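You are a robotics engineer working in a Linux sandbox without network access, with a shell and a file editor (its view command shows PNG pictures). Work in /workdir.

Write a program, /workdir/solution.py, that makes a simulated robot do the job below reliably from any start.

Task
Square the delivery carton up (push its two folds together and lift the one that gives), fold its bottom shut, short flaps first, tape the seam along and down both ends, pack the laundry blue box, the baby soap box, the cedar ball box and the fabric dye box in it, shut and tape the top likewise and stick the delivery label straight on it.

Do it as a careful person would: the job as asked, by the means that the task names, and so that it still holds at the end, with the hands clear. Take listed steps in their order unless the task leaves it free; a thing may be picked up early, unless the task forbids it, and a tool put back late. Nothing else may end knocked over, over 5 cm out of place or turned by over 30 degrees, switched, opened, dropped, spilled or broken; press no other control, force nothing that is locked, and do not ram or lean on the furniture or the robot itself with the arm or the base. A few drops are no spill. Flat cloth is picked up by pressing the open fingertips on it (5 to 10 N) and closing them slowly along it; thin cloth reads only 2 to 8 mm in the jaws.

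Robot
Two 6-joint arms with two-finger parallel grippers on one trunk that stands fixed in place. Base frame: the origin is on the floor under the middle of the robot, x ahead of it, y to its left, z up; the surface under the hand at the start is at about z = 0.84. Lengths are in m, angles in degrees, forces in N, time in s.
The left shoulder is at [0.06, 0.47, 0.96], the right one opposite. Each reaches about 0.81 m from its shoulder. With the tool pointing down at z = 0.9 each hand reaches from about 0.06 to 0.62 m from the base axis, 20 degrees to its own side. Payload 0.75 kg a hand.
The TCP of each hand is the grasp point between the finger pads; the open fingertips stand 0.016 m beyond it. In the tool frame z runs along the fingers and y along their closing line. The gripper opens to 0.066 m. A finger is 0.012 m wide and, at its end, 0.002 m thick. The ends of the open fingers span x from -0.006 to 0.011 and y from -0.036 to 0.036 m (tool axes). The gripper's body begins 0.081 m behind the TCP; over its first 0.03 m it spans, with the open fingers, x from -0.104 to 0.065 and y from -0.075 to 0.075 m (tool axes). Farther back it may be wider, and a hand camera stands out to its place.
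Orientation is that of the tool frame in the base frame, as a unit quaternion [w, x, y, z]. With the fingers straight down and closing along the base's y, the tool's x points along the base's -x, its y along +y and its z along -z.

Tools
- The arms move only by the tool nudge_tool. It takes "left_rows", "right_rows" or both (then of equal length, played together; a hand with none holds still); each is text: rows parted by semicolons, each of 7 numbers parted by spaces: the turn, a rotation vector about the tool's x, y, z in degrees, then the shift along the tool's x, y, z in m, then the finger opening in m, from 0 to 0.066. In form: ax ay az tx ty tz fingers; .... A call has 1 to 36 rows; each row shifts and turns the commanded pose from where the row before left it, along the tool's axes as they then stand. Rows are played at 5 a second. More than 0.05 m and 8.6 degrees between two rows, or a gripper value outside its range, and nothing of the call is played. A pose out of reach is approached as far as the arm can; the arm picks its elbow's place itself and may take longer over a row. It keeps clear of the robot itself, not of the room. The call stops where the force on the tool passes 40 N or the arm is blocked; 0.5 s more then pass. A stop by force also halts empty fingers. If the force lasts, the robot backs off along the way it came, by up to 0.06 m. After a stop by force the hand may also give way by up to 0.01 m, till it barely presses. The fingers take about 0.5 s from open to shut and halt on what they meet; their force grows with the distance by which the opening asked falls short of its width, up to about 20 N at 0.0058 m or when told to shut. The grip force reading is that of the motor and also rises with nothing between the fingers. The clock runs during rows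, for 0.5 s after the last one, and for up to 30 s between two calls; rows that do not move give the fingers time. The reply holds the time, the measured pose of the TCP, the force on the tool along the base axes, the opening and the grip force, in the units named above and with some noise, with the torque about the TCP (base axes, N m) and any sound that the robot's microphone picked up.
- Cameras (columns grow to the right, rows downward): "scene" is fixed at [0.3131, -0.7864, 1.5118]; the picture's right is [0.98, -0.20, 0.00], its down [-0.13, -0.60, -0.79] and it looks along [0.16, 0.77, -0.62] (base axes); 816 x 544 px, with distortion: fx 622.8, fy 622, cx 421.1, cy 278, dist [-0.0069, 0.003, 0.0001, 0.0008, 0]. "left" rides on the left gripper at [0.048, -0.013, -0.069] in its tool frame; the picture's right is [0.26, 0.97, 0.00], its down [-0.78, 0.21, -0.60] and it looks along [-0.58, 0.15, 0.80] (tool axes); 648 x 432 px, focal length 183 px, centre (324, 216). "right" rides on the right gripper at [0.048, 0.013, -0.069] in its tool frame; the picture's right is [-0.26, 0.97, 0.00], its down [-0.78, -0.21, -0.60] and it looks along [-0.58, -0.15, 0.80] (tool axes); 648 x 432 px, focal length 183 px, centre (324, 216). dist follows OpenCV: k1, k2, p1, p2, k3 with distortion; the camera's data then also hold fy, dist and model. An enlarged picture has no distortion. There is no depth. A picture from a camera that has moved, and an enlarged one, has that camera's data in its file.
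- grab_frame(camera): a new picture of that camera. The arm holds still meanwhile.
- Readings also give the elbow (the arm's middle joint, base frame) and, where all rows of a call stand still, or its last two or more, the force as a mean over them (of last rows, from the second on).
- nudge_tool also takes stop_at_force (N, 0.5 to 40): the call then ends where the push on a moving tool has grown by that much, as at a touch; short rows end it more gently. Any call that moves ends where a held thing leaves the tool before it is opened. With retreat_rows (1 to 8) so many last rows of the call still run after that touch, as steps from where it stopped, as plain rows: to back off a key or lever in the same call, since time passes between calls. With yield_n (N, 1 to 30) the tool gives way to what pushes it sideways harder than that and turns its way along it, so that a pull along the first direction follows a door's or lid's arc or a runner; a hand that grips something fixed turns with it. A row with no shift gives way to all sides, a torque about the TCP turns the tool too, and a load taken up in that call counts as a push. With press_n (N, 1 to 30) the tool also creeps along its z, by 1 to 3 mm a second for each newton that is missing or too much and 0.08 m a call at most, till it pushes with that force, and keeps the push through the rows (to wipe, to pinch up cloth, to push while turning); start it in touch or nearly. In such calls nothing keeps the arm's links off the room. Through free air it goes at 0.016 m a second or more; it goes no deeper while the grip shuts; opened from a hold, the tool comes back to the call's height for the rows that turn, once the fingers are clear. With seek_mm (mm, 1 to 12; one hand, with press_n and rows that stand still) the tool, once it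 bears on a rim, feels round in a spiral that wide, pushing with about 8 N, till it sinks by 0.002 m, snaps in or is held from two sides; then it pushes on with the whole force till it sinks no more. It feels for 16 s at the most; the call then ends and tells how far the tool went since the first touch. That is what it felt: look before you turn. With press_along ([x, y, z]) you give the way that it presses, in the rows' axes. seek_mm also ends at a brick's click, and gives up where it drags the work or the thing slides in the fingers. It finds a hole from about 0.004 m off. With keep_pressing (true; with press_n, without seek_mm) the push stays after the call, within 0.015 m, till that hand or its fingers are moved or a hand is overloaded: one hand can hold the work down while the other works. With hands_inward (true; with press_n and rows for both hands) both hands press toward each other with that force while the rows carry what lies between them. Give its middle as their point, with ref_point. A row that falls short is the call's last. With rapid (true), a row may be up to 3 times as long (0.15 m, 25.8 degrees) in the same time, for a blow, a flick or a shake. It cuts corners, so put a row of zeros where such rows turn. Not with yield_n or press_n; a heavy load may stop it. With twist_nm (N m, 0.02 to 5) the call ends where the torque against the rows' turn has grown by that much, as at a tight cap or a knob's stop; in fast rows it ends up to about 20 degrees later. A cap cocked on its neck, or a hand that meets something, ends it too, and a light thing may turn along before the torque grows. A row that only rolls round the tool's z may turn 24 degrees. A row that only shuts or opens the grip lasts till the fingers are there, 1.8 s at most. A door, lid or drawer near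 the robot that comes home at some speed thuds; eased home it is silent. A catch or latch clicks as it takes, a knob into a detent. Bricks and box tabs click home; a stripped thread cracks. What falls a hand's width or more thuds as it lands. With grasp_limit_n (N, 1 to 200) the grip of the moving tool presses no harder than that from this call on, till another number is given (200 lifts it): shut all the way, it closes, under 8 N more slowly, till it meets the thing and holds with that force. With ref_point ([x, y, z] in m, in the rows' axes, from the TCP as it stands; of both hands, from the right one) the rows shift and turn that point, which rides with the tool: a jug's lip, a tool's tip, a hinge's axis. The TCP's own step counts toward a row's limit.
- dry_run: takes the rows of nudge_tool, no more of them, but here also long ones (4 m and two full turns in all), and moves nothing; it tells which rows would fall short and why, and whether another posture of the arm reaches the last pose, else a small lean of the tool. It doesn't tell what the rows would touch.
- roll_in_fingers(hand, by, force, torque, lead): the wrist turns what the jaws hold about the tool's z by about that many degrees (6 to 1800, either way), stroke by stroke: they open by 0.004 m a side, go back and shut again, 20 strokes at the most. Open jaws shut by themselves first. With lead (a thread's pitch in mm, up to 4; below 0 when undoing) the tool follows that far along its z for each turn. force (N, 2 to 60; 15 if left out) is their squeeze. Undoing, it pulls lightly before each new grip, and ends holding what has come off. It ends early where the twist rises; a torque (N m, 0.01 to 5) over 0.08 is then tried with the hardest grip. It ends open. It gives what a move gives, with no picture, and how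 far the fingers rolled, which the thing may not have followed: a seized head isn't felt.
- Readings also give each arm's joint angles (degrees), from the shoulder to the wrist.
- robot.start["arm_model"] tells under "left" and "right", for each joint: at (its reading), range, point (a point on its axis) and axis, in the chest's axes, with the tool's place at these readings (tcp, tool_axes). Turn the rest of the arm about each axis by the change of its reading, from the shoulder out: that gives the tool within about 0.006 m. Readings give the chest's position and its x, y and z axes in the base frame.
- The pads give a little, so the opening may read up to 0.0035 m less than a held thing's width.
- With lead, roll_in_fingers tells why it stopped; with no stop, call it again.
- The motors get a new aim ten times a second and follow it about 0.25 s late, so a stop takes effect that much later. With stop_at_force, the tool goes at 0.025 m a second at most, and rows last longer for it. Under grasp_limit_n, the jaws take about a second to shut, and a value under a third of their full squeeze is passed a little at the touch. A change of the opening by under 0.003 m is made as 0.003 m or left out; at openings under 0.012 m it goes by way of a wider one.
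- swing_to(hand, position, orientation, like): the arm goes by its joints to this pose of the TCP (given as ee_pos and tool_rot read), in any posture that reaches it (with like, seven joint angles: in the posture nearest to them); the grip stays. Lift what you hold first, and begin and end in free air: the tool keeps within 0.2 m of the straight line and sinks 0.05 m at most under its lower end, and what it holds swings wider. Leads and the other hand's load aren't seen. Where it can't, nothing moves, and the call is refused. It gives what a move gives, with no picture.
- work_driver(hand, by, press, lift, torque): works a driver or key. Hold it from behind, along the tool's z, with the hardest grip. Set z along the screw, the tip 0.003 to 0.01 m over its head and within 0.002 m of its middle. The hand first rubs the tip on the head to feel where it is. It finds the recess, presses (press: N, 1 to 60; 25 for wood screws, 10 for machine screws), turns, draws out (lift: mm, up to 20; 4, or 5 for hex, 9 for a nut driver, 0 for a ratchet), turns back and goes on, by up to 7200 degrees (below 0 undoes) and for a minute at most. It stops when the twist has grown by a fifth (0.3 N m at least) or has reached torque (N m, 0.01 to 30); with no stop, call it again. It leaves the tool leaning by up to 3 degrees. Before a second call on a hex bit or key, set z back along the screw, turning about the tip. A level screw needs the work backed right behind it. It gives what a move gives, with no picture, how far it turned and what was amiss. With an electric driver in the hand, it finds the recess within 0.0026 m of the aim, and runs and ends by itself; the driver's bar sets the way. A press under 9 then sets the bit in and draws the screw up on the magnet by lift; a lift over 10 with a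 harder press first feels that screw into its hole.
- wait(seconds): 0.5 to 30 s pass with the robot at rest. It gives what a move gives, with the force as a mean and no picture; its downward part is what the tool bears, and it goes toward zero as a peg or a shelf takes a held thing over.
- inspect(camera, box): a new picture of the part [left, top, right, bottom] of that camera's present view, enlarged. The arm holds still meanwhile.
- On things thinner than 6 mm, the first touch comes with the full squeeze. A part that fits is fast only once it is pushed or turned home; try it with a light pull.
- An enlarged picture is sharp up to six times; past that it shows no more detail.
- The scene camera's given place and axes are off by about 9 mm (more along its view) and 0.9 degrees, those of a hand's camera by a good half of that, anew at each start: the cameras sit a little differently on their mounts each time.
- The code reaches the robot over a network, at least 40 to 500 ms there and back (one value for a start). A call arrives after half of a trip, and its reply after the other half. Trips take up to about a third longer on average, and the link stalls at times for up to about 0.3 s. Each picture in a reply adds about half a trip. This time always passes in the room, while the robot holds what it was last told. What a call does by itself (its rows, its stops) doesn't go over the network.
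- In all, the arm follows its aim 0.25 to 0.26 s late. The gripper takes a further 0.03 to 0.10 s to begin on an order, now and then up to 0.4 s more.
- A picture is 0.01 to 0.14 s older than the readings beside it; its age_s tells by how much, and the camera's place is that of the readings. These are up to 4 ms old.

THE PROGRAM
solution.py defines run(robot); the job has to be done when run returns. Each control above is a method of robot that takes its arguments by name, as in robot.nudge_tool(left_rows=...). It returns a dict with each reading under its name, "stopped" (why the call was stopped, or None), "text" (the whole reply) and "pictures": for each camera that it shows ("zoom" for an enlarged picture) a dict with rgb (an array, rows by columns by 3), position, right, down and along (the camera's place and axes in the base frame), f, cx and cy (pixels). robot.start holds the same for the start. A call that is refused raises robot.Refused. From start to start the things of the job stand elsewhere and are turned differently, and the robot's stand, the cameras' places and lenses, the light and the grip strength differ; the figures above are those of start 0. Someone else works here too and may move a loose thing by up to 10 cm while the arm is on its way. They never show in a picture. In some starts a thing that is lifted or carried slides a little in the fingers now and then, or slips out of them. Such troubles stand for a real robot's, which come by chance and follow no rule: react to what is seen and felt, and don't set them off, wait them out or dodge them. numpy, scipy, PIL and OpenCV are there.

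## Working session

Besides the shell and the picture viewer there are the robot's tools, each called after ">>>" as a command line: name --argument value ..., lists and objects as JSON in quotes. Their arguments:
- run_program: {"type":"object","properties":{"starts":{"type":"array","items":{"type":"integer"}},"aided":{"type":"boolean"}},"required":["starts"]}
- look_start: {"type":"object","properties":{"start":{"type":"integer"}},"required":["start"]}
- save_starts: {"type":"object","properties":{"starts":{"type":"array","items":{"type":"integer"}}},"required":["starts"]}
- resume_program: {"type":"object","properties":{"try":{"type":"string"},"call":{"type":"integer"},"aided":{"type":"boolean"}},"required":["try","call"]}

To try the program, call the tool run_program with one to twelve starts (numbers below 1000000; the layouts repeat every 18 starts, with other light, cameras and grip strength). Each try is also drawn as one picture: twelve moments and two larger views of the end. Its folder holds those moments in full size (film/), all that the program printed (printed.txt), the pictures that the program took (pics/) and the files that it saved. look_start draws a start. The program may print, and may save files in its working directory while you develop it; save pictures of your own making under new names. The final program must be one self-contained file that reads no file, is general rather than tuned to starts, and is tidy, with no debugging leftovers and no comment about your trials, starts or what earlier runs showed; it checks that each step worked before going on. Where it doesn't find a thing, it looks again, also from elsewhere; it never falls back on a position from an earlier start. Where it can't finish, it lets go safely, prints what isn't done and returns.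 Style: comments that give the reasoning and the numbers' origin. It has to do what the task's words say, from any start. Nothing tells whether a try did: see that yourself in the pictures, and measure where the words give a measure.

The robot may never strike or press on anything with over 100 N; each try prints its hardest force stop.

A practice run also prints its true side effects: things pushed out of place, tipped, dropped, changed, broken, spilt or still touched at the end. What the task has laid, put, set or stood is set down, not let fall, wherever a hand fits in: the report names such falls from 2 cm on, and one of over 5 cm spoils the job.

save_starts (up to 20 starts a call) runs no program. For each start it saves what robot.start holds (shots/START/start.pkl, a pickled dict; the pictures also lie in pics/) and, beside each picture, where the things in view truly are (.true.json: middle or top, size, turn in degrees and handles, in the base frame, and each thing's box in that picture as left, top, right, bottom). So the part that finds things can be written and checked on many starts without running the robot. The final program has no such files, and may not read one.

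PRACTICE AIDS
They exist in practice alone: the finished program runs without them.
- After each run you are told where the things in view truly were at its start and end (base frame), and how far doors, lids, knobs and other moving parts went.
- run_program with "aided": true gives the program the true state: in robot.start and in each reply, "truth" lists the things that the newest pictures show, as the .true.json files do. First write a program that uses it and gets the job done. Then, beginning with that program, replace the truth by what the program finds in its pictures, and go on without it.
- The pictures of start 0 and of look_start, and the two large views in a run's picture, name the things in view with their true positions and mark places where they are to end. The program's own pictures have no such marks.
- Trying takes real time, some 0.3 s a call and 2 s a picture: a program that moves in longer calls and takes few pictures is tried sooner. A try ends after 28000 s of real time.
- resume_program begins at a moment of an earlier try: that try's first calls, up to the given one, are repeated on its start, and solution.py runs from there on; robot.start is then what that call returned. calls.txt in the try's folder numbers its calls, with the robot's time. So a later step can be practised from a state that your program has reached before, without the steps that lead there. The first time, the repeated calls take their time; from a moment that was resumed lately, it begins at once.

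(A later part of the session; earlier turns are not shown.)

```bash
cd /workdir; cat src/b_arm.py
```

```text
from a_geom import *
# ---------------------------------------------------------------- the arms

# Link lengths and joint ranges as robot.start["arm_model"] gives them, taken back to all joints at zero.
UPPER_ARM, FOREARM, HAND = vec(0.0595, 0, 0.3), 0.3, 0.2
JOINT_LOW, JOINT_HIGH = vec(-175, -104, 2, -175, -105, -175), vec(175, 70, 178, 175, 126, 175)
LINKS = ((rot_z, 2, 0 * X), (rot_y, 1, 0 * X), (rot_y, 1, UPPER_ARM), (rot_z, 2, 0.2 * Z), (rot_y, 1, 0.1 * Z),
         (rot_z, 2, 0.07 * Z))
# Mass (kg) and its centre for the links after the waist: typical for an arm of this build.
MASSES = ((1, 0.80, vec(0.02, 0, 0.227)), (2, 0.39, 0.105 * Z), (3, 0.27, 0.05 * Z), (4, 0.13, 0.047 * Z),
          (5, 0.60, vec(-0.015, 0, 0.045)))
# A joint rests off its command by SAG per N m of weight, and trails it by STICK plus DRAG per N m
# (degrees, fitted to the readings against the commands).
SAG = vec(0.31, 0.22, 0.12, 0.55, 0.25, 0.3)
STICK = vec(0.16, 0.50, 0.35, 0.22, 0.26, 0.19)
DRAG = vec(0, 0.10, 0.04, 0, 0, 0)
OPEN = 0.066
TIP = 0.016  # the fingertips stand this far beyond the TCP
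# Beyond this distance from shoulder to wrist, the joints' friction alone reads as 40 N and stops the arm.
REACH = 0.555
# A finger, measured in pictures. Per row: the tool's z, half its width, and where its inner and its outer face are.
FINGER = np.array([(TIP, 0.006, 0, 0.002), (0.006, 0.009, 0.001, 0.007), (-0.006, 0.013, 0.002, 0.012),
                   (-0.02, 0.017, 0.004, 0.018), (-0.035, 0.021, 0.005, 0.024), (-0.05, 0.027, 0.007, 0.027),
                   (-0.07, 0.021, 0.007, 0.027)])


def tip(point, R):
    """The tool's pose that puts the fingertips at a point."""
    return Pose(point - R[:, 2] * TIP, R)


def finger_points(opening, steps=1):
    """Points on both fingers, in tool axes."""
    rings = np.array([[(0.002 + sx * wide, sy * (opening / 2 + y), z) for y in (inner, outer) for sx in (-1, 0, 1)
                       for sy in (-1, 1)] for z, wide, inner, outer in FINGER])
    between = [np.linspace(a, b, steps + 1)[1:] for a, b in zip(rings, rings[1:])]
    return np.concatenate(between + [rings[:1]]).reshape(-1, 3)


# The finger rail, the motor, the camera block on its bracket, and the wrist (tool axes, measured in pictures).
HAND_BLOCKS = np.array([span((-0.025, 0.027), (-0.075, 0.075), (-0.097, -0.072)),
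                        span((-0.038, 0.015), (-0.035, 0.035), (-0.13, -0.08)),
                        span((-0.07, -0.035), (-0.02, 0.02), (-0.132, -0.108)),
                        span((-0.107, -0.064), (-0.023, 0.023), (-0.135, -0.09)),
                        span((-0.025, 0.025), (-0.03, 0.03), (-0.2, -0.13))])


def edge_points(blocks, step=0.018):
    points = []
    for B in blocks:
        for a, b in EDGES:
            points += list(np.linspace(B[a], B[b], 2 + int(norm(B[a] - B[b]) / step)))
    return np.unique(np.round(points, 5), axis=0)


def rod(a, b, width):
    along = unit(b - a)
    return block((a + b) / 2, (width, width, norm(b - a)), axes(along, X if abs(along[0]) < 0.9 else Y))


class Arm:
    """One arm. Poses and joint angles here are true ones; `error` is what the motors' readings lack."""

    def __init__(self, name):
        self.name = name
        self.side = 1 if name == 'left' else -1
        self.shoulder = vec(0.06, 0.47 * self.side, 0.96)
        self.signs = vec(-self.side, 1, 1, -self.side, 1, -self.side)  # the left arm's roll joints count backward
        self.error = np.zeros(6)
        self.base = self.drawn = Pose(self.shoulder)  # where the arm truly stands, and where its controller has it
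        self.mount = np.zeros(6)  # the hand camera's shift (mm) and turn (degrees) on its mount
        stalk = span((0.025, 0.064), (-0.013 * self.side - 0.012, -0.013 * self.side + 0.012), (-0.088, -0.064))
        self.blocks = np.concatenate([HAND_BLOCKS, [stalk]])
        self.body = edge_points(self.blocks)
        self.load = None  # (mass, centre in tool axes, opening when it was gripped) of what is carried
        self.grip = OPEN
        self.trail = np.zeros(6)  # per joint, from -1 to 1: the way it last moved
        self.trim = np.zeros(6)  # what the model of sag and friction lacks at the present place
        self.read = self.q = self.pose = self.force = self.opening = self.goal = self.q_goal = self.sent = None

    def has_lost_load(self):
        return bool(self.load) and self.opening < self.load[2] / 2

    def frames(self, q, base=None):
        """Each joint's point, the axes after it and its own axis; and the tool's pose."""
        p, R, joints = (base or self.base).p, (base or self.base).R, []
        for angle, (rot, axis, offset) in zip(q, LINKS):
            p = p + R @ offset
            R = R @ rot(angle)
            joints.append((p, R, R[:, axis]))
        return joints, Pose(p + R[:, 2] * (HAND - 0.07), R)

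    def forward(self, q, base=None):
        return self.frames(q, base)[1]

    def stretch(self, pose):
        """Distance from shoulder to wrist; the arm is straight at 0.606 m."""
        return norm(pose.p - pose.R[:, 2] * HAND - self.shoulder)

    def postures(self, pose, margin=0.0):
        """The joint angles that give this pose, elbow up: none, one or two."""
        pose = self.base.inv() * pose
        w = pose.p - pose.R[:, 2] * HAND
        upper = norm(UPPER_ARM)
        c = (w @ w - upper ** 2 - FOREARM ** 2) / (2 * upper * FOREARM)
        if abs(c) > 1:
            return []
        bend, crank = math.acos(c), math.atan2(UPPER_ARM[0], UPPER_ARM[2])
        lean = math.atan2(math.hypot(w[0], w[1]), w[2]) - math.atan2(FOREARM * math.sin(bend), upper + FOREARM * c)
        arm = np.degrees([math.atan2(w[1], w[0]), lean - crank, bend + crank])
        M = (rot_z(arm[0]) @ rot_y(arm[1] + arm[2])).T @ pose.R
        found = [np.r_[arm, np.degrees([math.atan2(s * M[1, 2], s * M[0, 2]),
                                        math.atan2(s * math.hypot(M[0, 2], M[1, 2]), M[2, 2]),
                                        math.atan2(s * M[2, 1], -s * M[2, 0])])] for s in (1, -1)]
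        return [q for q in found if (q - self.error > JOINT_LOW + margin).all()
                and (q - self.error < JOINT_HIGH - margin).all()]

    def posture(self, pose, like):
        return min(self.postures(pose, 1.0), key=lambda q: np.abs(q - like).sum(), default=None)

    def courses(self, poses, margin=4.0):
        """The ways to go through all these poses without a jump of the joints: each a list of postures."""
        found = []
        for q in self.postures(poses[0], margin):
            way = [q]
            for pose in poses[1:]:
                way += [q for q in self.postures(pose, margin) if np.abs(q - way[-1]).max() < 45][:1]
            if len(way) == len(poses):
                found.append(way)
        return found

    def start_for(self, poses):
        """The posture at the first pose from which the joints go through the others evenly and clear of the stops."""
        def jumps(q):
            way = [q]
            for pose in poses[1:]:
                way.append(min(self.postures(pose, 4.0), key=lambda q: np.abs(q - way[-1]).sum(), default=way[-1]))
            return (np.diff(way, axis=0) ** 2).sum() + np.abs(way).max()

        return min(self.postures(poses[0], 2.0), key=jumps, default=None)

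    def with_roll(self, pose, q):
        """The posture near q that keeps q's forearm roll, has the fingertips where `pose` has them, and its axes
        as nearly as that allows."""
        def miss(change):
            at = self.forward(q + np.insert(change, 3, 0))
            return np.r_[(at.ahead(TIP).p - pose.ahead(TIP).p) * 3000, turn_of(at.R @ pose.R.T)]

        return q + np.insert(least_squares(miss, np.zeros(5)).x, 3, 0)

    def weight(self, q):
        """The torque of gravity about each joint."""
        joints, tool = self.frames(q)
        masses = [(link, mass, joints[link][0] + joints[link][1] @ centre) for link, mass, centre in MASSES]
        if self.load:
            masses.append((5, self.load[0], tool(self.load[1])))
        return vec(*[sum(9.81 * mass * (axis[1] * (at[0] - p[0]) - axis[0] * (at[1] - p[1]))
                         for link, mass, at in masses if link >= j) for j, (p, _, axis) in enumerate(joints)])

    def command(self, q):
        """The pose to command so that the arm truly comes to q, against its sag and friction."""
        torque = self.weight(q)
        lead = self.trail * (STICK + DRAG * np.abs(torque)) - SAG * torque + self.trim
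        return self.forward(q - self.error + lead, self.drawn)

    def pressing(self, pose, force):
        """The pose to aim for so that the fingertips, kept at `pose` by what they touch, push with `force`."""
        q = self.posture(pose, self.q_goal)
        if q is None:
            return pose
        at = pose.ahead(TIP).p
        return self.forward(q + SAG * vec(*[axis @ np.cross(at - p, force) for p, _, axis in self.frames(q)[0]]))

    def points(self, pose, opening=None, fingers=True):
        tips = finger_points(self.grip if opening is None else opening)
        return pose(np.concatenate([self.body, tips]) if fingers else self.body)

    def limbs(self, q):
        """Upper arm, forearm and wrist housing as blocks."""
        joints = self.frames(q)[0]
        elbow, wrist, R = joints[2][0], joints[4][0], joints[3][1]
        return np.array([rod(self.shoulder, elbow, 0.07), rod(elbow, wrist, 0.055),
                         block(wrist + R @ vec(0, 0, -0.015), (0.075, 0.085, 0.09), R)])

    def solid(self, q, opening=None):
        """The whole arm as blocks."""
        half = (self.grip if opening is None else opening) / 2
        fingers = [span((0.002 - wide, 0.002 + wide), sorted((s * (half + inner), s * (half + outer))), z)
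                   for s in (-1, 1) for wide, inner, outer, z in ((0.011, 0, 0.009, (0, TIP)),
                                                                  (0.019, 0.002, 0.02, (-0.028, 0)),
                                                                  (0.027, 0.004, 0.027, (-0.072, -0.028)))]
        return np.concatenate([self.limbs(q), self.forward(q)(np.concatenate([self.blocks, fingers]))])


class Rig:
    """Both arms, driven in true poses."""

    def __init__(self, robot):
        self.robot = robot
        self.left, self.right = self.arms = Arm('left'), Arm('right')
        self.reply = None
        self.heard = {'rip': 0, 'snap': 0}  # how often the tape has been heard coming off its roll, and being cut
        self.mount = np.zeros(6)  # the scene camera's shift (mm) and turn (degrees)
        self.tints = dict.fromkeys(('scene', 'left', 'right'), (1, 1, 1))
        self.take(robot.start)
        for arm in self.arms:
            arm.grip = arm.opening
            self.adopt(arm)

    def take(self, reply):
        self.reply = reply
        for arm in self.arms:
            if arm.name + '_ee_pos' in reply:
                angles = reply[arm.name + '_joint angles']
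                arm.read = vec(*angles[:2], *angles[3:]) * arm.signs
                arm.told = Pose(reply[arm.name + '_ee_pos'], from_quat(reply[arm.name + '_tool_rot']))
                arm.force = vec(*reply.get(arm.name + '_mean force', reply[arm.name + '_contact_force']))
                arm.opening = reply[arm.name + '_opening']
            arm.q = arm.read + arm.error
            arm.pose = arm.forward(arm.q) + (arm.told.p - arm.forward(arm.read, arm.drawn).p)
        return reply

    def adopt(self, arm):
        """After a stop the command is not known; it is taken to be the one that holds the arm where it is."""
        arm.trail, arm.trim = np.zeros(6), np.zeros(6)
        arm.goal, arm.q_goal, arm.sent = arm.pose, arm.q, arm.command(arm.q)

    def swing(self, arm, q):
        """Go straight by the joints to a posture, through free air."""
        trail, arm.trail, arm.trim = arm.trail, np.clip((q - arm.q) / 2, -1, 1), np.zeros(6)
        sent, angles = arm.command(q), [float(a) for a in (q - arm.error) * arm.signs]
        try:
            reply = self.take(self.robot.swing_to(hand=arm.name, position=[float(c) for c in sent.p],
                                                  orientation=to_quat(sent.R), like=angles[:2] + [0.0] + angles[2:]))
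        except self.robot.Refused as refusal:
            # It refuses wide arcs, and ways close by the other arm. Rows cannot pass the straight wrist.
            print('refused', arm.name, arm.q_goal.round(), q.round(), refusal)
            arm.trail, far = trail, np.abs(q - arm.q_goal).max()
            if far < 60 and q[4] * arm.q_goal[4] > 0:
                return self.follow({arm: np.linspace(arm.q_goal, q, 2 + int(far / 5))[1:]})
            if far < 25:
                raise Stopped(f'the {arm.name} arm cannot swing: {refusal}')
            between = max((arm.q_goal + (q - arm.q_goal) * share for share in (0.4, 0.6)), key=lambda at: abs(at[4]))
            self.swing(arm, between)
            return self.swing(arm, q)
        arm.goal, arm.q_goal, arm.sent = arm.forward(q), q, sent
        short = reply['stopped'] or norm(arm.pose.p - arm.goal.p) > 0.03
        if short:
            self.adopt(arm)
        self.check_loads()
        if short:
            raise Stopped(f'the {arm.name} arm was stopped on its way: {reply["stopped"]}')

    def check_loads(self):
        for arm in self.arms:
            if arm.has_lost_load():
                raise Lost(f'what the {arm.name} hand held has slipped out')

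    def rows(self, arm, pose, grip):
        """The rows of nudge_tool that take an arm on to a true pose, or to a posture."""
        q, pose = (arm.posture(pose, arm.q_goal), pose) if isinstance(pose, Pose) else (pose, arm.forward(pose))
        if q is None or (np.abs(q - arm.q_goal).max() > 60 and abs(q[4]) > 22):
            raise Trouble(f'the {arm.name} hand cannot reach {pose.p.round(3)}')
        step = q - arm.q_goal
        if abs(step[3]) > 20:  # with the wrist nearly straight, the forearm has to roll far; it does so in stages
            first = self.rows(arm, arm.with_roll(pose, arm.q_goal + step * 18 / abs(step[3])), grip)
            return first + self.rows(arm, pose, grip)
        arm.trail = np.clip(arm.trail + step / 0.12, -1, 1)
        arm.trim = arm.trim * math.exp(-np.abs(step).max() / 25)
        sent = arm.command(q)
        local = arm.sent.inv() * sent
        arm.goal, arm.q_goal, arm.sent, arm.grip = pose, q, sent, grip
        spin = turn_of(local.R)
        parts = math.ceil(max(norm(local.p) / 0.048, norm(spin) / 8.3, 1e-6))
        return ['%.4f %.4f %.4f %.6f %.6f %.6f %.4f' % (*spin / parts, *turn(-spin * k / parts) @ local.p / parts, grip)
                for k in range(parts)]

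    def move(self, ways, speed=0.12, spin=30.0, hold=0, **options):
        """Move each arm through its list of poses, the arms' legs in step. A number in a list sets the jaws."""
        ways = {arm: way if isinstance(way, list) else [way] for arm, way in ways.items()}
        state = {arm: (arm.goal, arm.grip) for arm in ways}
        paths = {arm: [] for arm in ways}
        for leg in range(max(map(len, ways.values()))):
            ends, count = {}, 1
            for arm, way in ways.items():
                item = way[min(leg, len(way) - 1)]
                pose, grip = state[arm]
                ends[arm] = (item if isinstance(item, tuple) else (item, grip) if isinstance(item, Pose)
                             else (pose, item))
                step = pose.inv() * ends[arm][0]
                count = max(count, math.ceil(5 * max(norm(step.p) / speed, norm(turn_of(step.R)) / spin) - 1e-6),
                            3 if ends[arm][1] != grip else 1)
            for arm in ways:
                paths[arm] += [(state[arm][0].toward(ends[arm][0], k / count), ends[arm][1])
                               for k in range(1, count + 1)]
            state = ends
        steps = [{arm: paths[arm][k] for arm in ways} for k in range(len(paths[next(iter(ways))]))]
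        steps += steps[-1:] * hold
        for _ in range(4):
            done, stop = self.play(steps, options)
            if not stop:
                return
            # A flap that slides off a finger is also told as a held thing leaving; that is no reason to end.
            if 'left the tool' not in stop:
                break
            steps = steps[done:]
        raise Stopped(f'a move was stopped: {stop}')

    def follow(self, ways, **options):
        """Play postures, one a row: for ways on which a wrist goes straight, where poses would be ambiguous."""
        stop = self.play([{arm: (q, arm.grip) for arm, q in zip(ways, postures)} for postures in zip(*ways.values())],
                         options)[1]
        if stop:
            raise Stopped(f'a move was stopped: {stop}')

    def play(self, steps, options):
        """Send the steps, 36 rows a call. Returns how many were done, and why the rest was not."""
        arms = list(steps[0])
        saved = [dict(vars(arm)) for arm in arms]
        rows, owner = {arm: [] for arm in arms}, []
        try:
            for index, step in enumerate(steps):
                some = {arm: self.rows(arm, *step[arm]) for arm in arms}
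                count = max(map(len, some.values()))
                owner += [index] * count
                for arm in arms:
                    rows[arm] += some[arm] + ['0 0 0 0 0 0 %.4f' % arm.grip] * (count - len(some[arm]))
        except Trouble:
            for arm, state in zip(arms, saved):
                vars(arm).update(state)
            raise
        for first in range(0, len(owner), 36):
            text = {arm.name + '_rows': '; '.join(rows[arm][first:first + 36]) for arm in arms}
            reply = self.take(self.robot.nudge_tool(**text, **options))
            for sound in self.heard:
                self.heard[sound] += len(re.findall(rf'\b{sound}\b', reply['text']))
            short = re.search(r'hand out of reach.*', reply['text'])
            stop = reply['stopped'] or short and short[0]
            if stop:
                row = re.search(r'row (\d+)', stop)
                done = owner[min(first + (int(row[1]) - 1 if row else 0), len(owner) - 1)]
                for arm in arms:
                    self.adopt(arm)
                    arm.grip = steps[done][arm][1]
                break
        else:
            done, stop = len(steps), None
        self.check_loads()
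        return done, stop

    def settle(self, *arms, within=0.0012, tries=3):
        """In free air: take out what the readings still lack of the goal."""
        for _ in range(tries):
            off = [arm for arm in arms if norm(arm.goal.p - arm.pose.p) > within]
            if not off:
                return
            for arm in off:
                lack = arm.q_goal - arm.q
                lack = np.where(np.abs(lack) > 0.07, np.clip(lack, -2, 2), 0)
                onward = lack * arm.trail > 0.5 * np.abs(lack)
                arm.trim = arm.trim + np.where(onward, lack, 0)
                arm.trail = np.where(lack != 0, np.sign(lack), arm.trail)
            self.move({arm: arm.goal for arm in off})
```

```bash
cd /workdir; cat src/h_look.py; cat dev/drv.py; cat runs/129_start2029/printed.txt
```

```text
from f_calibrate import *
# ---------------------------------------------------------------- looking

PLATFORM = span((-0.3, 0.2), (-0.7, 0.7), (0.7, 0.833))  # what the arms stand on
WORK_AREA = vec(0.47, -0.1, TABLE)  # the middle of what both hands reach; the search for the carton starts here
CAMERA = vec(0.048, 0, -0.069)  # where a hand's camera rides, but for 13 mm to the side
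IN_JAWS = vec(8, 1.5, 8, 1.5, 8, 1.5)  # how a held thing may sit off, in tool axes: the jaws fix it along their line
HELD_DOWN = vec(8, 8, 3, 2, 2, 2)  # how the carton may slide and tip under the hands
LYING_STILL = vec(15, 15, 0.5, 0.1, 0.1, 8)  # how far a thing on the table may be from its guess: mm and degrees


class Looking:
    def blocks(self, without=None):
        """Everything that stands in the room, as far as it is known."""
        return np.concatenate([self.room, self.things(without)])

    def things(self, without=None, carried=False):
        known = [thing for thing in (self.carton, self.gun, self.label, self.feeder, *self.boards, *self.boxes)
                 if thing and thing.pose and thing is not without and (carried or not thing.holder)]
        return np.concatenate([np.zeros((0, 8, 3))] + [thing.blocks() for thing in known])

    def travel(self, arm, pose, grip=None, like=None):
        if grip is not None and grip != arm.grip:
            self.rig.move({arm: float(grip)})
        for tries_left in (2, 1, 0):
            try:
                return travel(self.rig, arm, pose, self.blocks(), like, self.held[arm.name])
            except Stopped:
                if not tries_left:
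                    raise

    def rest(self, arm):
        """Fold the arm up at its own side, out of the other one's way and of the scene camera's view."""
        q = vec(15 * arm.side, -25, 110, 0, 70, 0)
        self.travel(arm, arm.forward(q), None if arm.load else OPEN, q)

    def shot(self, camera):
        return View(self.rig.take(self.robot.grab_frame(camera=camera))['pictures'][camera], self.rig, camera)

    def watch(self, arm, point, distance, swerve=0, dip=45):
        """Take a picture of a point from about that far, from the arm's own side or `swerve` degrees round."""
        other = self.rig.arms[arm is self.left]
        blocks = np.concatenate([self.blocks(), other.solid(other.q)])
        toward = heading(point - arm.shoulder) + swerve
        for more, steeper, round_ in itertools.product((0, 0.05, 0.1, 0.18), (0, -12, 12, -24), (0, -20, 20)):
            # The free part of the picture is centred 14 degrees off the fingers' direction.
            eye = Pose(point, aim(toward + round_, dip + steeper)).ahead(-distance - more)
            pose = eye * Pose(R=rot_y(14)) * Pose(-CAMERA)
            q = arm.posture(pose, vec(0, 0, 90, 0, 0, 0))
            if (q is not None and arm.stretch(pose) < REACH and abs(q[4]) > 10
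                    and gap_to(arm, q, blocks, self.held[arm.name]) > 0.035):
                if norm(pose.p - arm.pose.p) > 0.015 or np.abs(q - arm.q).max() > 6 or arm.grip < OPEN:
                    self.travel(arm, pose, None if arm.load else OPEN, q)
                break
        return self.shot(arm.name)

    def find_flat_carton(self):
        """Find the flat carton, and calibrate the arms and the cameras on it."""
        rig = self.rig
        for swerve in (0, 25, -25):
            views = [self.watch(arm, WORK_AREA, 0.42, swerve * arm.side, 50) for arm in rig.arms] + [self.shot('scene')]
            start = vec(WORK_AREA[0], WORK_AREA[1] + WIDE / 2, 0)
            motion = sweep_for(views, flat_blocks(start), ['tan'], 0.24, range(-24, 25, 8), step=0.012)[0]
            found = motion * on_table(start)
            place = vec(*found.p[:2], heading(found.R[:, 0]))
            self.carton = lying(found, 2)
            views = []
            for arm, other in (rig.arms, rig.arms[::-1]):
                self.rest(other)
                if arm is self.left:
                    self.rest(arm)
                    views.append(self.shot('scene'))
                for q in calibration_postures(arm, self.carton.pose.p, self.blocks()):
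                    self.travel(arm, arm.forward(q), like=q)
                    views.append(self.shot(arm.name))
            place, agreement = calibrate(rig, views, place)
            rig.take({})
            for arm in rig.arms:
                arm.q_goal, arm.goal = arm.q, arm.pose
            self.carton = lying(on_table(place), 2)
            print('calibrated', place, np.round(agreement, 2))
            if min(np.sort(agreement[1:10])[2], np.sort(agreement[10:])[2]) > 0.75:
                return views
        raise Trouble('the flat carton was not found')

    def fit_thing(self, thing, views, guess, spread=LYING_STILL, frame=Pose()):
        """The pose near a guess, both in the axes of `frame`, that agrees best with the views, and how well it does."""
        def pose(values):
            return nudged(values, guess.p) * guess

        values, agreement = fit(views, lambda values: (frame * pose(values))(thing.shape), np.zeros(6), spread,
                                thing.colours, self.things(thing, True), step=min(0.008, thing.size[1] / 10))
        return pose(values), agreement

    def support(self, point):
        """The height of the table, or of the board, under a point."""
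        over = [board for board in self.boards if board.pose
                and (np.abs(board.pose.inv()(point)[:2]) < board.size[:2] / 2).all()]
        return TABLE + BOARD * bool(over)

    def search(self, thing, views, guess, reach, turns, enough=0.6):
        """Look for a thing up to `reach` from a guess on the table, and note its pose. Returns its agreement, or 0."""
        pose, agreement = self.fit_thing(thing, views, guess)
        if agreement < enough + 0.2:
            for motion in sweep_for(views, guess(thing.shape), thing.colours, reach, turns, self.things(thing, True),
                                    min(0.008, thing.size[1] / 8))[:5]:
                pose, agreement = max((pose, agreement), self.fit_thing(thing, views, motion * guess),
                                      key=lambda pair: pair[1])
                if agreement > enough + 0.25:
                    break
        self.seen(thing, views, pose, agreement)
        if agreement > enough:
            thing.pose = pose
        return agreement * (agreement > enough)

    def survey(self):
        """Find everything on the table."""
        views = self.find_flat_carton()
        flat = self.carton.blocks()
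        (near, right, _), (far, left, _) = flat.min((0, 1)), flat.max((0, 1))
        top = span((0, 1), (-1.5, 1.5), (-0.001, 0))[None]
        (self.table_edge, self.table_slant), _ = fit(
            [view for view in views if view.pose.p[0] > near], lambda values: on_table((values[0], 0, values[1]))(top),
            vec(near - 0.04, 0), vec(0.05, 1), ['white'], flat, (70, 25, 8, 4), step=0.02)
        corners = (self.table_edge, right - 0.35), (far + 0.1, left + 0.35)
        if not any(self.find_things(views, corners, swerve) for swerve in (0, 30, -30)):
            raise Trouble('not all the things of the job were found')
        table = on_table((self.table_edge, 0, self.table_slant))(span((0, 0.8), (-0.9, 0.9), (-0.14, 0)))
        # The instruction sheet leans away behind the carton; the hands keep out of that wedge.
        sheet = Pose((far + 0.09, (left + right) / 2, TABLE), rot_y(30))(span((0, 0.2), (-0.25, 0.2), (0, 0.35)))
        self.room = np.array([PLATFORM, table, sheet])

    def find_things(self, views, corners, swerve):
        """Look closely where the views show the gun's and the goods' colours. Tells whether all things are found."""
        def find(thing, pictures, guess, reach, turns, enough=0.6):
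            return thing.pose or self.search(thing, pictures, guess, reach, turns, enough)

        roll = spot(views, ['tape'], *corners, TABLE + 0.05, 0.1)
        goods = np.mean([spot(views, box.colours, *corners, TABLE + 0.035, 0.04) for box in self.boxes], 0)
        of_gun = [self.watch(self.right, roll - 0.07 * X, 0.3, swerve + more, dip) for more, dip in ((0, 75), (45, 60))]
        self.rest(self.right)
        of_goods = [self.watch(self.left, goods + 0.02 * X, 0.3, swerve + more, dip)
                    for more, dip in ((30, 55), (-15, 70))]
        views += of_gun + of_goods
        scene, level = views[:1], TABLE + BOARD
        gun = Pose(vec(*(roll - ROLL)[:2], level + self.gun.size[2] / 2))
        found = [find(self.gun, of_gun, gun, 0.04, range(-40, 41, 10))]
        for box in self.boxes:
            guess = Pose(spot(of_goods, box.colours, *corners, level + box.size[2] / 2, 0.04))
            found.append(find(box, of_goods + scene, guess, 0.02, range(0, 180, 15)))
        # The label feeder stands behind the goods, and the label lies on it, 25 mm nearer than its middle.
        guess = Pose(spot(views, ['dark'], goods[:2] - (0, 0.15), goods[:2] + (0.3, 0.15), level + FEEDER[2] / 2, 0.1))
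        found.append(find(self.feeder, of_goods + scene, guess, 0.05, range(-20, 21, 10), 0.35))
        guess = (self.feeder.pose or guess) * Pose((-0.025, 0, FEEDER[2] / 2))
        found.append(find(self.label, of_goods + scene, guess, 0.04, range(-10, 11, 5), 0.5))
        for board, middle, pair in zip(self.boards, (gun.p, goods + 0.09 * X), (of_gun, of_goods)):
            found.append(find(board, pair + scene, Pose(vec(*middle[:2], level)), 0.06, range(-20, 21, 5), 0.4))
        return all(found)

    def see(self, thing, arm, distance=0.24, dip=65):
        """Find a thing that lies on the table anew; someone may have moved it by 0.1 m. Looks from three sides."""
        views, middle = [], thing.pose(thing.shape).mean((0, 1))
        for swerve, reach, enough in ((0, 0.02, 0.6), (35, 0.12, 0.6), (-35, 0.12, 0.45)):
            views.append(self.watch(arm, middle, distance + abs(swerve) / 400, swerve, dip))
            if self.search(thing, views[-2:], thing.pose, reach, range(-45, 46, 15), enough):
                return
        raise Trouble(f'the {thing.name} was not found')

    def stays(self, thing, arm, within=0.004, enough=0.62):
        """From where the hand is now, just before it takes a thing: is that still where it was seen?"""
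        before = thing.pose
        return self.search(thing, [self.shot(arm.name)], before, 0.01, (0,), enough) and np.abs(
            thing.pose(thing.shape) - before(thing.shape)).max() < within

    def shots(self, *cameras):
        return [self.shot(camera) for camera in cameras]

    def see_held(self, thing, views):
        """Measure how a thing sits in the jaws. It may have slid down between them, or swung about their line."""
        hand = thing.holder.pose
        spread = IN_JAWS * (1 if thing is self.gun else vec(1, 1, 1, 3, 1, 3))  # a box is held at the fingertips only
        down = unit((hand.R.T @ -Z) * (1, 0, 1))
        pose, agreement = thing.in_hand, 0
        for slide, swing in itertools.product((0, 0.015, 0.03), (0, 18, -18, 36, -36, 54, -54)):
            guess = (thing.in_hand + down * slide).turned(swing * Y, thing.pinch)
            found, score = self.fit_thing(thing, views, guess, spread, hand)
            if score > agreement + 0.08:
                pose, agreement = found, score
            if agreement > 0.65:
                break
        self.seen(thing, views, hand * pose, agreement)
        if agreement > 0.5:
            thing.in_hand = pose
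            self.held[thing.holder.name] = pose(edge_points(thing.parts, 0.03))
        return agreement > 0.5

    def fit_carton(self, views, guess, spread=LYING_STILL):
        taped = guess.flaps[BOTTOM].max() > 45
        place = place_of(guess) if guess.lies else guess.pose

        def model(values):
            pose = nudged(values[:6], place.p) * place
            return lying(pose, values[6]) if guess.lies else Carton(pose, values[6], [guess.flaps[BOTTOM], values[7:]])

        prior = np.r_[np.zeros(6), guess.shear, guess.flaps[TOP]]
        spread = np.r_[spread, 0.3 if taped or guess.shear < 5 else 8, [10] * 4]
        values, agreement = fit(views, lambda values: model(values).blocks(), prior, spread, guess.colours,
                                self.things(self.carton, True), (20, 10, 5, 3))
        return model(values), agreement

    def find_carton(self, views, guesses, enough):
        """The carton that agrees best with the views, from guesses of which the likeliest comes first.

        If none agrees well enough where it is guessed, each is also tried up to 0.12 m and 30 degrees from there."""
        carton, agreement = guesses[0], 0
        for moved in (False, True):
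            for guess in guesses if agreement < enough else ():
                motions = (sweep_for(views, guess.blocks(), guess.colours, 0.12, range(-30, 31, 10))[:2] if moved
                           else [Pose()])
                for motion in motions:
                    found, score = self.fit_carton(views, Carton(motion * guess.pose, guess.shear, guess.flaps))
                    if score > agreement + 0.04:
                        carton, agreement = found, score
        carton, agreement = self.fit_carton(views, carton)
        # Of two flaps that were pushed together, one may have stayed behind.
        differ = np.abs(guesses[-1].flaps - carton.flaps) > 20
        for wall in np.flatnonzero(differ[TOP] & ~differ[BOTTOM].any()):
            mixed = carton.copy()
            mixed.flaps[TOP, wall] = guesses[-1].flaps[TOP, wall]
            found, score = self.fit_carton(views, mixed)
            if score > agreement and self.evidence(views, found) > self.evidence(views, carton) + 20:
                carton, agreement = found, score
        self.seen_carton(views, carton, agreement)
        return carton, agreement

    def evidence(self, views, carton):
        """How many more points of the outline lie on an edge than not. Unlike in their share, hiding earns nothing."""
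        others = self.things(self.carton, True)
        outlines = [Outline(view, carton.blocks(), others).match(carton.colours, 3) for view in views]
        return sum(2 * (np.abs(outline.misses(outline.points)) < 1.5).sum() - len(outline.at) for outline in outlines)

    def short_flap_angle(self, views, wall):
        """A folded short flap is not on the carton's outline, but its edge shows bright against the dark inside."""
        carton, angles = self.carton, np.arange(56, 112)
        edge = [[(x, FLAP + beyond, 0) for x in np.linspace(-0.06, 0.06, 13)] for beyond in (-0.003, 0.003)]
        points = np.array([carton.flap(wall, angle)(edge) for angle in angles])
        contrast, in_the_way = 0, np.delete(carton.blocks(), (3 * RIGHT + 2, 3 * LEFT + 2), 0)
        for view in views:
            seen = view.sees(points.reshape(-1, 3), in_the_way).reshape(points.shape[:-1]).all(1)
            bright = np.log(view.sample(view.pixels(points)).mean(-1) + 20)
            contrast = contrast + (seen * np.clip(bright[:, 0] - bright[:, 1], -0.6, 0.6)).sum(1)
        return angles[gaussian_filter1d(contrast, 1.5).argmax()] if contrast.max() > 4 else carton.flaps[TOP, wall]

    def see_carton(self, *others):
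        """Draw both hands back, and find the carton's place and its folds from them. `others` is how else it may be."""
        newest = []
        for swerve in (0, 25, -25):
            middle, older = self.carton.blocks().mean((0, 1)), newest
            newest = [self.watch(arm, middle, 0.36, swerve, 45) for arm in self.rig.arms if not arm.load]
            newest.append(self.shot('scene'))
            views = older[:-1] + newest  # no older ones, which might show it before someone moved it
            carton, agreement = self.find_carton(views, [self.carton, *others], 0.72)
            if agreement > 0.6:
                self.carton = carton
                for wall in (RIGHT, LEFT):
                    if carton.flaps[TOP, wall] > 72 and carton.flaps[TOP, [FAR, NEAR]].max() < 25:
                        carton.flaps[TOP, wall] = self.short_flap_angle(views, wall)
                return
        raise Trouble('the carton was not found as it should be')

    def carton_stays(self):
        """From where the hands are now, just before they touch the carton: is it still where it was seen?"""
        carton, agreement = self.find_carton(self.shots('left', 'right', 'scene'), [self.carton], 0.55)
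        # From so near, with the hands in the way, a corner may seem up to 10 mm off.
        if agreement > 0.55 and np.abs(carton.blocks()[::3] - self.carton.blocks()[::3]).max() > 0.015:
            self.carton = carton
            raise Trouble('the carton has been moved')

    def track_carton(self):
        """While the left hand holds the carton's lid down: follow how it has slid or tipped. Returns the views."""
        views = self.shots('left', 'scene')
        carton, agreement = self.fit_carton(views, self.carton, HELD_DOWN)
        self.seen_carton(views, carton, agreement)
        if agreement < 0.4:
            raise Trouble('the carton is no longer under the left hand')
        if agreement > 0.6:
            self.carton.pose = carton.pose
        self.steer = np.zeros(3)  # what the roller has been steered by so far is now in the carton's pose
        return views

    def carry(self, arm, thing, mass, pinch=TIP):
        """Note that the hand now holds the thing, at that z of the tool. The jaws have squared and centred it."""
        seat = arm.pose.inv() * thing.pose
        seat = seat.turned(np.degrees(np.cross(seat.R[:, 1], Y)) * np.sign(seat.R[1, 1]), pinch * Z)
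        thing.holder, thing.in_hand, thing.pinch = arm, seat - Y * seat(thing.handle)[1], pinch * Z
        arm.load = (mass, thing.in_hand.p, arm.opening)
        self.held[arm.name] = thing.in_hand(edge_points(thing.parts, 0.03))

    def let_go(self, thing):
        arm = thing.holder
        thing.pose, thing.holder = arm.pose * thing.in_hand, None
        arm.load, self.held[arm.name] = None, ()

    def set_down(self, thing, place, opening, like=None):
        """Lay a held thing on the table, as it has been seen to sit in the jaws."""
        rig, arm = self.rig, thing.holder
        low = place * thing.in_hand.inv()
        self.travel(arm, low + 0.09 * Z, like=like)
        rig.move({arm: low + 0.025 * Z}, speed=0.08)
        rig.settle(arm)
        rig.move({arm: low}, speed=0.03)
        self.let_go(thing)
        thing.pose = place
        rig.move({arm: [opening, low + 0.11 * Z]}, speed=0.08)

    def seen_carton(self, views, carton, agreement):
        pass

    def seen(self, thing, views, pose, agreement):
        pass
"""python3 dev/drv.py STEP [LAST] [RUN] [k=v...]: writes solution.py that resumes before STEP of the newest run that has it; prints the resume arguments"""
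import sys,glob,os,re
A=[a for a in sys.argv[1:] if '=' not in a]; kw=''.join(', '+a for a in sys.argv[1:] if '=' in a)
step=A[0]; last=next((a for a in A[1:] if not a[0].isdigit()),'end'); run=next((a for a in A[1:] if a[0].isdigit()),'')
src=''
if step!='survey':
    d=os.path.dirname(sorted(glob.glob(f'/workdir/runs/{run}*/before_{step}.pkl'))[-1]); src=os.path.basename(d)
    txt=open(d+('/log.txt' if os.path.exists(d+'/log.txt') else '/printed.txt')).read(); m=re.search(rf'== {step} call (\d+)',txt) or re.search(r'== finished call (\d+)',txt); ref=txt[:m.start()].count('refused')
    base=re.search(r'#base (\d+)',open(d+'/solution.py').read()); n=int(m[1])-1-ref+(int(base[1]) if base else 0)
    print(f'resume try={src} call={n}')
else: n=0
open('/workdir/solution.py','w').write(f"import sys; sys.path.insert(0,'/workdir/dev')  #base {n}\nfrom job import *\ndef run(robot): go(robot,{step!r},{last!r},src={src!r}{kw})\n")
tape the top: a move was stopped: stopped in row 1 (right hand): the force on the tool passed its limit at 40 N (the readings are from after the stop); the commanded pose is now the measured one
put the tape gun back: a move was stopped: stopped in row 3 (right hand): the force on the tool passed its limit at 40 N (the readings are from after the stop); the commanded pose is now the measured one
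put the tape gun back: a move was stopped: stopped in row 3 (right hand): the force on the tool passed its limit at 41 N (the readings are from after the stop); the commanded pose is now the measured one
put the tape gun back: a move was stopped: stopped in row 2 (right hand): the force on the tool passed its limit at 49 N (the readings are from after the stop); the commanded pose is now the measured one
put the tape gun back: a move was stopped: stopped in row 3 (right hand): the force on the tool passed its limit at 40 N (the readings are from after the stop); the commanded pose is now the measured one
put the tape gun back: a move was stopped: stopped in row 3 (right hand): the force on the tool passed its limit at 40 N (the readings are from after the stop); the commanded pose is now the measured one
put the tape gun back: a move was stopped: stopped in row 3 (right hand): the force on the tool passed its limit at 40 N (the readings are from after the stop); the commanded pose is now the measured one
Stopped, because six tries to put the tape gun back failed. Not done: put the tape gun back, stick the label on.
Not all is cleared away, because a move was stopped: stopped in row 3 (right hand): the force on the tool passed its limit at 40 N (the readings are from after the stop); the commanded pose is now the measured one.
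```

```bash
cd /workdir; cat dev/job.py | head -150; ls runs | tail -30; ls runs/131*; tail -5 runs/129_start2029/calls.txt
```

```text
"""dev: the real Job, with every look compared with the truth and logged"""
from rec import *
import builtins
_print=builtins.print
def _p(*a,**k):
    with open('log.txt','a') as f: _print(re.sub(r' +',' ',' '.join(map(str,a))).replace('[ ','['),file=f)
mm=lambda v,n=0:(np.asarray(v)*1000).round(n).astype(float if n else int)
def fake(T): return type('r',(),{'reply':{'truth':list(T.values())}})()
STEPS='survey open square short crease long tape turn spread pack1 pack2 pack3 pack4 short2 top tape2 home label end'.split()
class Dev(Job):
    real=True; table_slant=-.65; cheat=False; verbose=False
    def __init__(s,robot):
        Job.__init__(s,robot); s.T={}
    def refusals(s,robot): return open('log.txt').read().count('refused') if os.path.exists('log.txt') else 0
    def T_(s,views=()):
        T={}
        for v in views: T.update(v.truth)
        T.update(truth(s.rig)); return T
    def shot(s,c):
        v=Job.shot(s,c); s.T.update(v.truth); return v
    def troubled(s):
        import traceback; print('  at call',s.robot._n,' < '.join(f'{f.name}:{f.lineno}' for f in traceback.extract_tb(sys.exc_info()[2])[::-1]))
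        dump(s,'trouble_%03d.pkl'%s.robot._n,s.rig); s.troubles=getattr(s,'troubles',0)+1
        if s.troubles>s.patience: raise SystemError('enough')
    patience=6
    def find_flat_carton(s):
        V=Job.find_flat_carton(s)
        if s.T:
            t=tmodel(fake(s.T)); G=place_of(s.carton)*place_of(t).inv(); p=place_of(t).p; R=rot_z(heading(G.R[:,0]))
            s.rig.gauge=G=Pose(G(p)*(1,1,0)+p*Z-R@p,R)
            for v in V: v.truth={k:h._gauged(t,G) for k,t in v.truth.items()}
            print('gauge',mm(G(p)-p),round(heading(R[:,0]),1),[a.error.round(1).tolist() for a in s.rig.arms])
        s.log('cal',V); return V
    def log(s,tag,views,*more):
        os.makedirs('looks',exist_ok=True); dump((s,views,*more),'looks/%03d_%s.pkl'%(s.robot._n,tag.replace(' ','_')),s.rig)
    def true_pose(s,thing,views=()):
        T=s.T_(views); t=T.get({'tape gun':'red tape gun'}.get(thing.name,thing.name))
        if not t: return None,None
        if thing is s.gun and thing.holder:
            P=s.right.pose.inv(); c=P(t['centre']); u=unit(c-P(t['handles'][0])-.0165*Y); w=unit(np.cross(u,Y)); return s.right.pose*Pose(c,np.column_stack([u,np.cross(w,u),w])),t
        yaw=t['yaw']+(90 if thing.name[-4:] in('abel','eder','oard') else 0)
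        return Pose(vec(*t['centre'])+Z*BOARD/2*thing.name.endswith('board'),rot_z(yaw)),t
    def seen(s,thing,views,pose,agreement):
        P,t=s.true_pose(thing,views); o=[pose.p]
        if P and thing is s.gun and thing.holder:
            I=s.right.pose.inv(); piv=lambda p:'%.1f'%math.degrees(math.asin((I*p).R[2,0])); s.true_in_hand=I*P
            o=['roller err',mm(I(pose(ROLLER))-I(P(ROLLER))),'piv',piv(pose),'true',piv(P),mm((I*P).p)]
        elif P: o=['err',mm(pose.p-P.p,1),'yaw %.1f'%wrap(heading(pose.R[:,0])-heading(P.R[:,0]),180)]+(['tilt',t['tilt']] if t['tilt'] else [])
        print(f'[{s.robot._n}] see',thing.name.split()[-1 if thing.name[-1]!='x' else 0],'held'*bool(thing.holder),'%.2f'%agreement,*o)
        s.log(thing.name+'_held'*bool(thing.holder),views,thing,pose,P)
    def see_held(s,thing,cams):
        s.true_in_hand=None; ok=Job.see_held(s,thing,cams)
        if s.cheat and thing is s.gun and s.true_in_hand: thing.in_hand=s.true_in_hand
        return ok
    def true_carton(s,views=()):
        T=s.T_(views)
        if not T: return None
        t=s.rig.tc=tmodel(fake(T),getattr(s.rig,'tc',None)); return t if t is None or t.lies else canon(t,s.carton.seam)
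    def seen_carton(s,views,c,agreement):
        t=s.true_carton(views); d=lambda a:str(np.round(a).astype(int)).replace('  ',' ')
        print(f'[{s.robot._n}] see carton %.2f'%agreement,mm(c.pose.p),'s %.0f sh %.0f'%(c.seam,c.shear),d(c.flaps[1]),*(['err',mm(c.pose.p-t.pose.p,1),'%.1f %.1f'%(wrap(c.seam-t.seam),c.shear-t.shear),d(c.flaps[1]-t.flaps[1])] if t else []))
        s.log('carton',views,s.carton,c,t)
    def note(s,tag):
        t=s.true_carton() if s.verbose else None
        if t: print('  ',tag,f'n={s.robot._n}','dC',mm(t.pose.p-s.carton.pose.p),'ds %.0f sh %.0f'%(wrap(t.seam-s.carton.seam),t.shear),t.flaps[1].round().astype(int),*['%s%s op%.0f'%(a.name[0],mm(a.pose.p-a.goal.p),a.opening*1000) for a in s.rig.arms],*heard(s.rig))
    def look(s,tag):
        if not s.verbose or not s.T: return
        c=s.true_carton(); R=s.right; P,_=s.true_pose(s.gun); P=P or R.pose*s.gun.in_hand; Ci=s.carton.pose.inv()
        print('  ',*mm((tag[0],tag[1]-LID)),'dC',mm((Ci*c.pose).p),'ro',mm(c.pose.inv()(P(ROLLER))-LID*Z),'miss',mm(Ci.R@tag[3]),'st',mm(Ci.R@s.steer),'piv%.0f'%math.degrees(math.asin((R.pose.inv()*P).R[2,0])),*[x[7:] for x in heard(s.rig)])
    def tl(s,tag):
        t=truth(s.rig).get('label'); Ci=s.carton.pose.inv()
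        if s.verbose: print('  ',tag,t and (mm(Ci(t['centre'])-LID*Z),'yaw %.0f'%wrap(t['yaw']-90-s.carton.seam,180),t['tilt']),'tips',*[mm(Ci(a.pose.ahead(TIP).p)-LID*Z) for a in s.rig.arms],*heard(s.rig))
def go(robot,first='survey',last='end',src=None,**kw):
    """src: run folder whose state before step `first` is taken up"""
    import traceback; builtins.print=_p
    if src: j=undump(f'/workdir/runs/{src}/before_{first}.pkl',robot); j.rig.take(robot.start)
    else: j=Dev(robot)
    vars(j).update(kw); t=time.time(); j.rig.job=j
    for name in STEPS[STEPS.index(first):STEPS.index(last)+1]:
        dump(j,f'before_{name}.pkl',j.rig); print(f'== {name} call {robot._n} t={time.time()-t:.0f} made {robot._n-1-j.refusals(robot)}')
        try: j.survey() if name=='survey' else j.clear_away() if name=='end' else j.achieve(*j.steps()[STEPS.index(name)-1])
        except Trouble as e: print('TROUBLE',e,'call',robot._n); j.troubled(); _print('TROUBLE',name,e); return j
    if name!='end': dump(j,f'before_{STEPS[STEPS.index(name)+1]}.pkl',j.rig)
    print('== finished call',robot._n,'made',robot._n-1-j.refusals(robot)); return j
def at_call(j,run,n):
    """put the arms of an undumped job where they were at that call"""
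    for l in open(f'/workdir/runs/{run}/texts.txt'):
        if l.startswith(f'#{n} '):
            for a in j.rig.arms:
                g=eval(re.search(a.name+r'_joint angles: (\[.*?\])',l)[1]); a.read=vec(*g[:2],*g[3:])*a.signs; a.q=a.q_goal=a.read+a.error; a.pose=a.goal=a.forward(a.q); a.grip=a.opening=float(re.search(a.name+r'_opening: ([\d.]+)',l)[1])
124_start131
124_start132
124_start142
124_start158
125_start103
125_start110
125_start113
125_start122
125_start130
126_start130
127_start2016
127_start2019
127_start2020
127_start2021
127_start2026
127_start2030
128_start2017
128_start2018
128_start2022
128_start2023
128_start2024
128_start2025
129_start2027
129_start2028
129_start2029
129_start2031
129_start2032
129_start2033
130_start2029
131_start2029
calls.txt
film
film.png
printed.txt
solution.py
1024 1376.9 s nudge_tool
1025 1377.7 s nudge_tool
1026 1378.6 s nudge_tool
1027 1379.3 s nudge_tool
1028 1380.5 s nudge_tool
```

```bash
cd /workdir; cat dev/tr.py; cat /tmp/st.py; cat runs/131*/solution.py; cat runs/131*/printed.txt | tail -60
```

```text
"""python3 dev/tr.py RUN a b: per call the true carton against the believed one, the tips and the roller"""
from job import *
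def rows(run):
    f=open(sorted(glob.glob(f'/workdir/runs/{run}*/trace.pkl'),key=len)[0],'rb'); o=[]
    while True:
        try: o.append(pickle.load(f))
        except EOFError: return o
def S(v): return ' '.join('%d'%x for x in np.round(v))
if __name__=='__main__':
    a,b=map(int,sys.argv[2:4]); old=None
    for r in rows(sys.argv[1]):
        if not r['carton']: continue
        B=Carton(Pose(*r['carton'][:2]),*r['carton'][2:]); t=old=tmodel(fake(r['truth']),old) or old
        if not a<=r['n']<=b: continue
        if not t.lies: t=canon(t,B.seam)
        d=B.pose.inv()*t.pose; L,R=[Pose(x[0],x[1]) for x in r['arms']]; Ti=t.pose.inv()
        o=[r['n'],'dC',S(d.p*1000),'/',' '.join('%.1f'%x for x in turn_of(d.R)),'sh%.0f'%t.shear,S(t.flaps[1]),'| L',S((Ti(L.ahead(TIP).p)-LID*Z)*1000)]
        g=r['truth'].get('red tape gun')
        if r['gun'] and g:
            P=R.inv(); c=P(g['centre']); u=unit(c-P(g['handles'][0])-.0165*Y); w=unit(np.cross(u,Y)); G=R*Pose(c,np.column_stack([u,np.cross(w,u),w]))
            I=Pose(*r['gun']); goal=Pose(*r['arms'][1][2:4]); ax=Ti.R@G.R[:,2]
            o+=['| ro',S((Ti(G(ROLLER))-LID*Z)*1000),'ax',S(np.degrees(ax[::2])*np.sign(ax[1])),'defl',S(Ti.R@((R*I)(ROLLER)-(goal*I)(ROLLER))*1000)]
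        else: o+=['| R',S((Ti(R.ahead(TIP).p)-LID*Z)*1000),'op',S([x[4]*1000 for x in r['arms']])]
        print(*o,*[h[7:] for h in r['heard']])
import sys; sys.path.insert(0,'/workdir/dev')
from tr import *
import glob
for d in sorted(sum([glob.glob(f'/workdir/runs/{a}*') for a in sys.argv[1:]],[])):
  marks=[(int(m[2]),m[1]) for m in (re.match(r'== (\w+) call (\d+)',l) for l in open(d+'/log.txt')) if m]
  T={}
  for l in open(d+'/texts.txt'):
    m=re.match(r'#(\d+) ',l)
    if m: T[int(m[1])]=l
  As=Arm('left'),Arm('right'); best={}
  for r in rows(d[14:]):
    st=[s for n,s in marks if n<=r['n']]
    if not st or r['n'] not in T: continue
    for i,A in enumerate(As):
      s=A.stretch(Pose(*r['arms'][i][:2]))
      m=re.search(A.name+r'_contact_force: (\[.*?\])',T[r['n']]); f=norm(eval(m[1])) if m else 0
      b=best.setdefault(st[-1],[[0,0,0],[0,0,0]])[i]
      if s>b[0]: b[0]=s; b[2]=r['n']
      b[1]=max(b[1],f)
  print(d[14:],' '.join('%s L%d/%d@%d R%d/%d@%d;'%(k,v[0][0]*1000,v[0][1],v[0][2],v[1][0]*1000,v[1][1],v[1][2]) for k,v in best.items() if k not in ('end',)))
def run(robot):
    def show(r): print(r['right_ee_pos'], r['right_contact_force'], r['right_torque'][1], r['right_joint angles'][3], r['right_opening'], bool(r['stopped']))
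    def go(x,y,z,g=0,n=1):
        r=robot.nudge_tool(right_rows=';'.join(['0 0 0 %f %f %f %f'%(-x/n,y/n,-z/n,g)]*n)); return r
    def probe(name,g=0):
        print(name)
        for k in range(9):
            r=go(0,0,-0.006,g,2)
            if k%3==2 or r['stopped'] or r['right_contact_force'][2]>18: show(r)
            if r['stopped'] or r['right_contact_force'][2]>18: break
        go(0,0,0.006*k+0.01,g,3)
    show(robot.start)
    go(0,0,0.03,0,3); probe('same')
    go(0.012,0,0,0,2); probe('x+12')
    go(-0.012,-0.04,0,0,3); probe('y-40')
    go(0,0.08,0,0,5); probe('y+40')
[0.248, -0.4934, 0.8515] [22.0, 4.7, 31.3] 4.54 152.4 0.0112 False
same
[0.2334, -0.4936, 0.8614] [4.3, 0.3, 18.2] 2.48 152.0 0.0112 False
x+12
[0.244, -0.4924, 0.8563] [0.4, 0.8, 3.6] 0.68 150.3 0.0112 False
[0.2481, -0.4925, 0.84] [3.8, 0.4, 9.5] 0.89 151.5 0.0112 False
[0.2515, -0.4931, 0.8248] [7.1, -2.2, 15.6] 0.72 152.5 0.0109 False
y-40
[0.2347, -0.532, 0.8626] [1.3, 0.8, 3.2] 0.63 150.1 0.0114 False
[0.2382, -0.5342, 0.8465] [6.6, -0.4, 10.6] 1.63 151.3 0.0112 False
[0.2438, -0.5362, 0.8324] [6.4, -3.9, 20.6] 0.67 152.3 0.0112 False
y+40
[0.2289, -0.453, 0.8631] [0.3, -0.7, 2.5] 0.69 152.1 0.0112 False
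[0.2344, -0.4522, 0.856] [8.2, 0.9, 26.9] 3.32 152.5 0.0112 False
```

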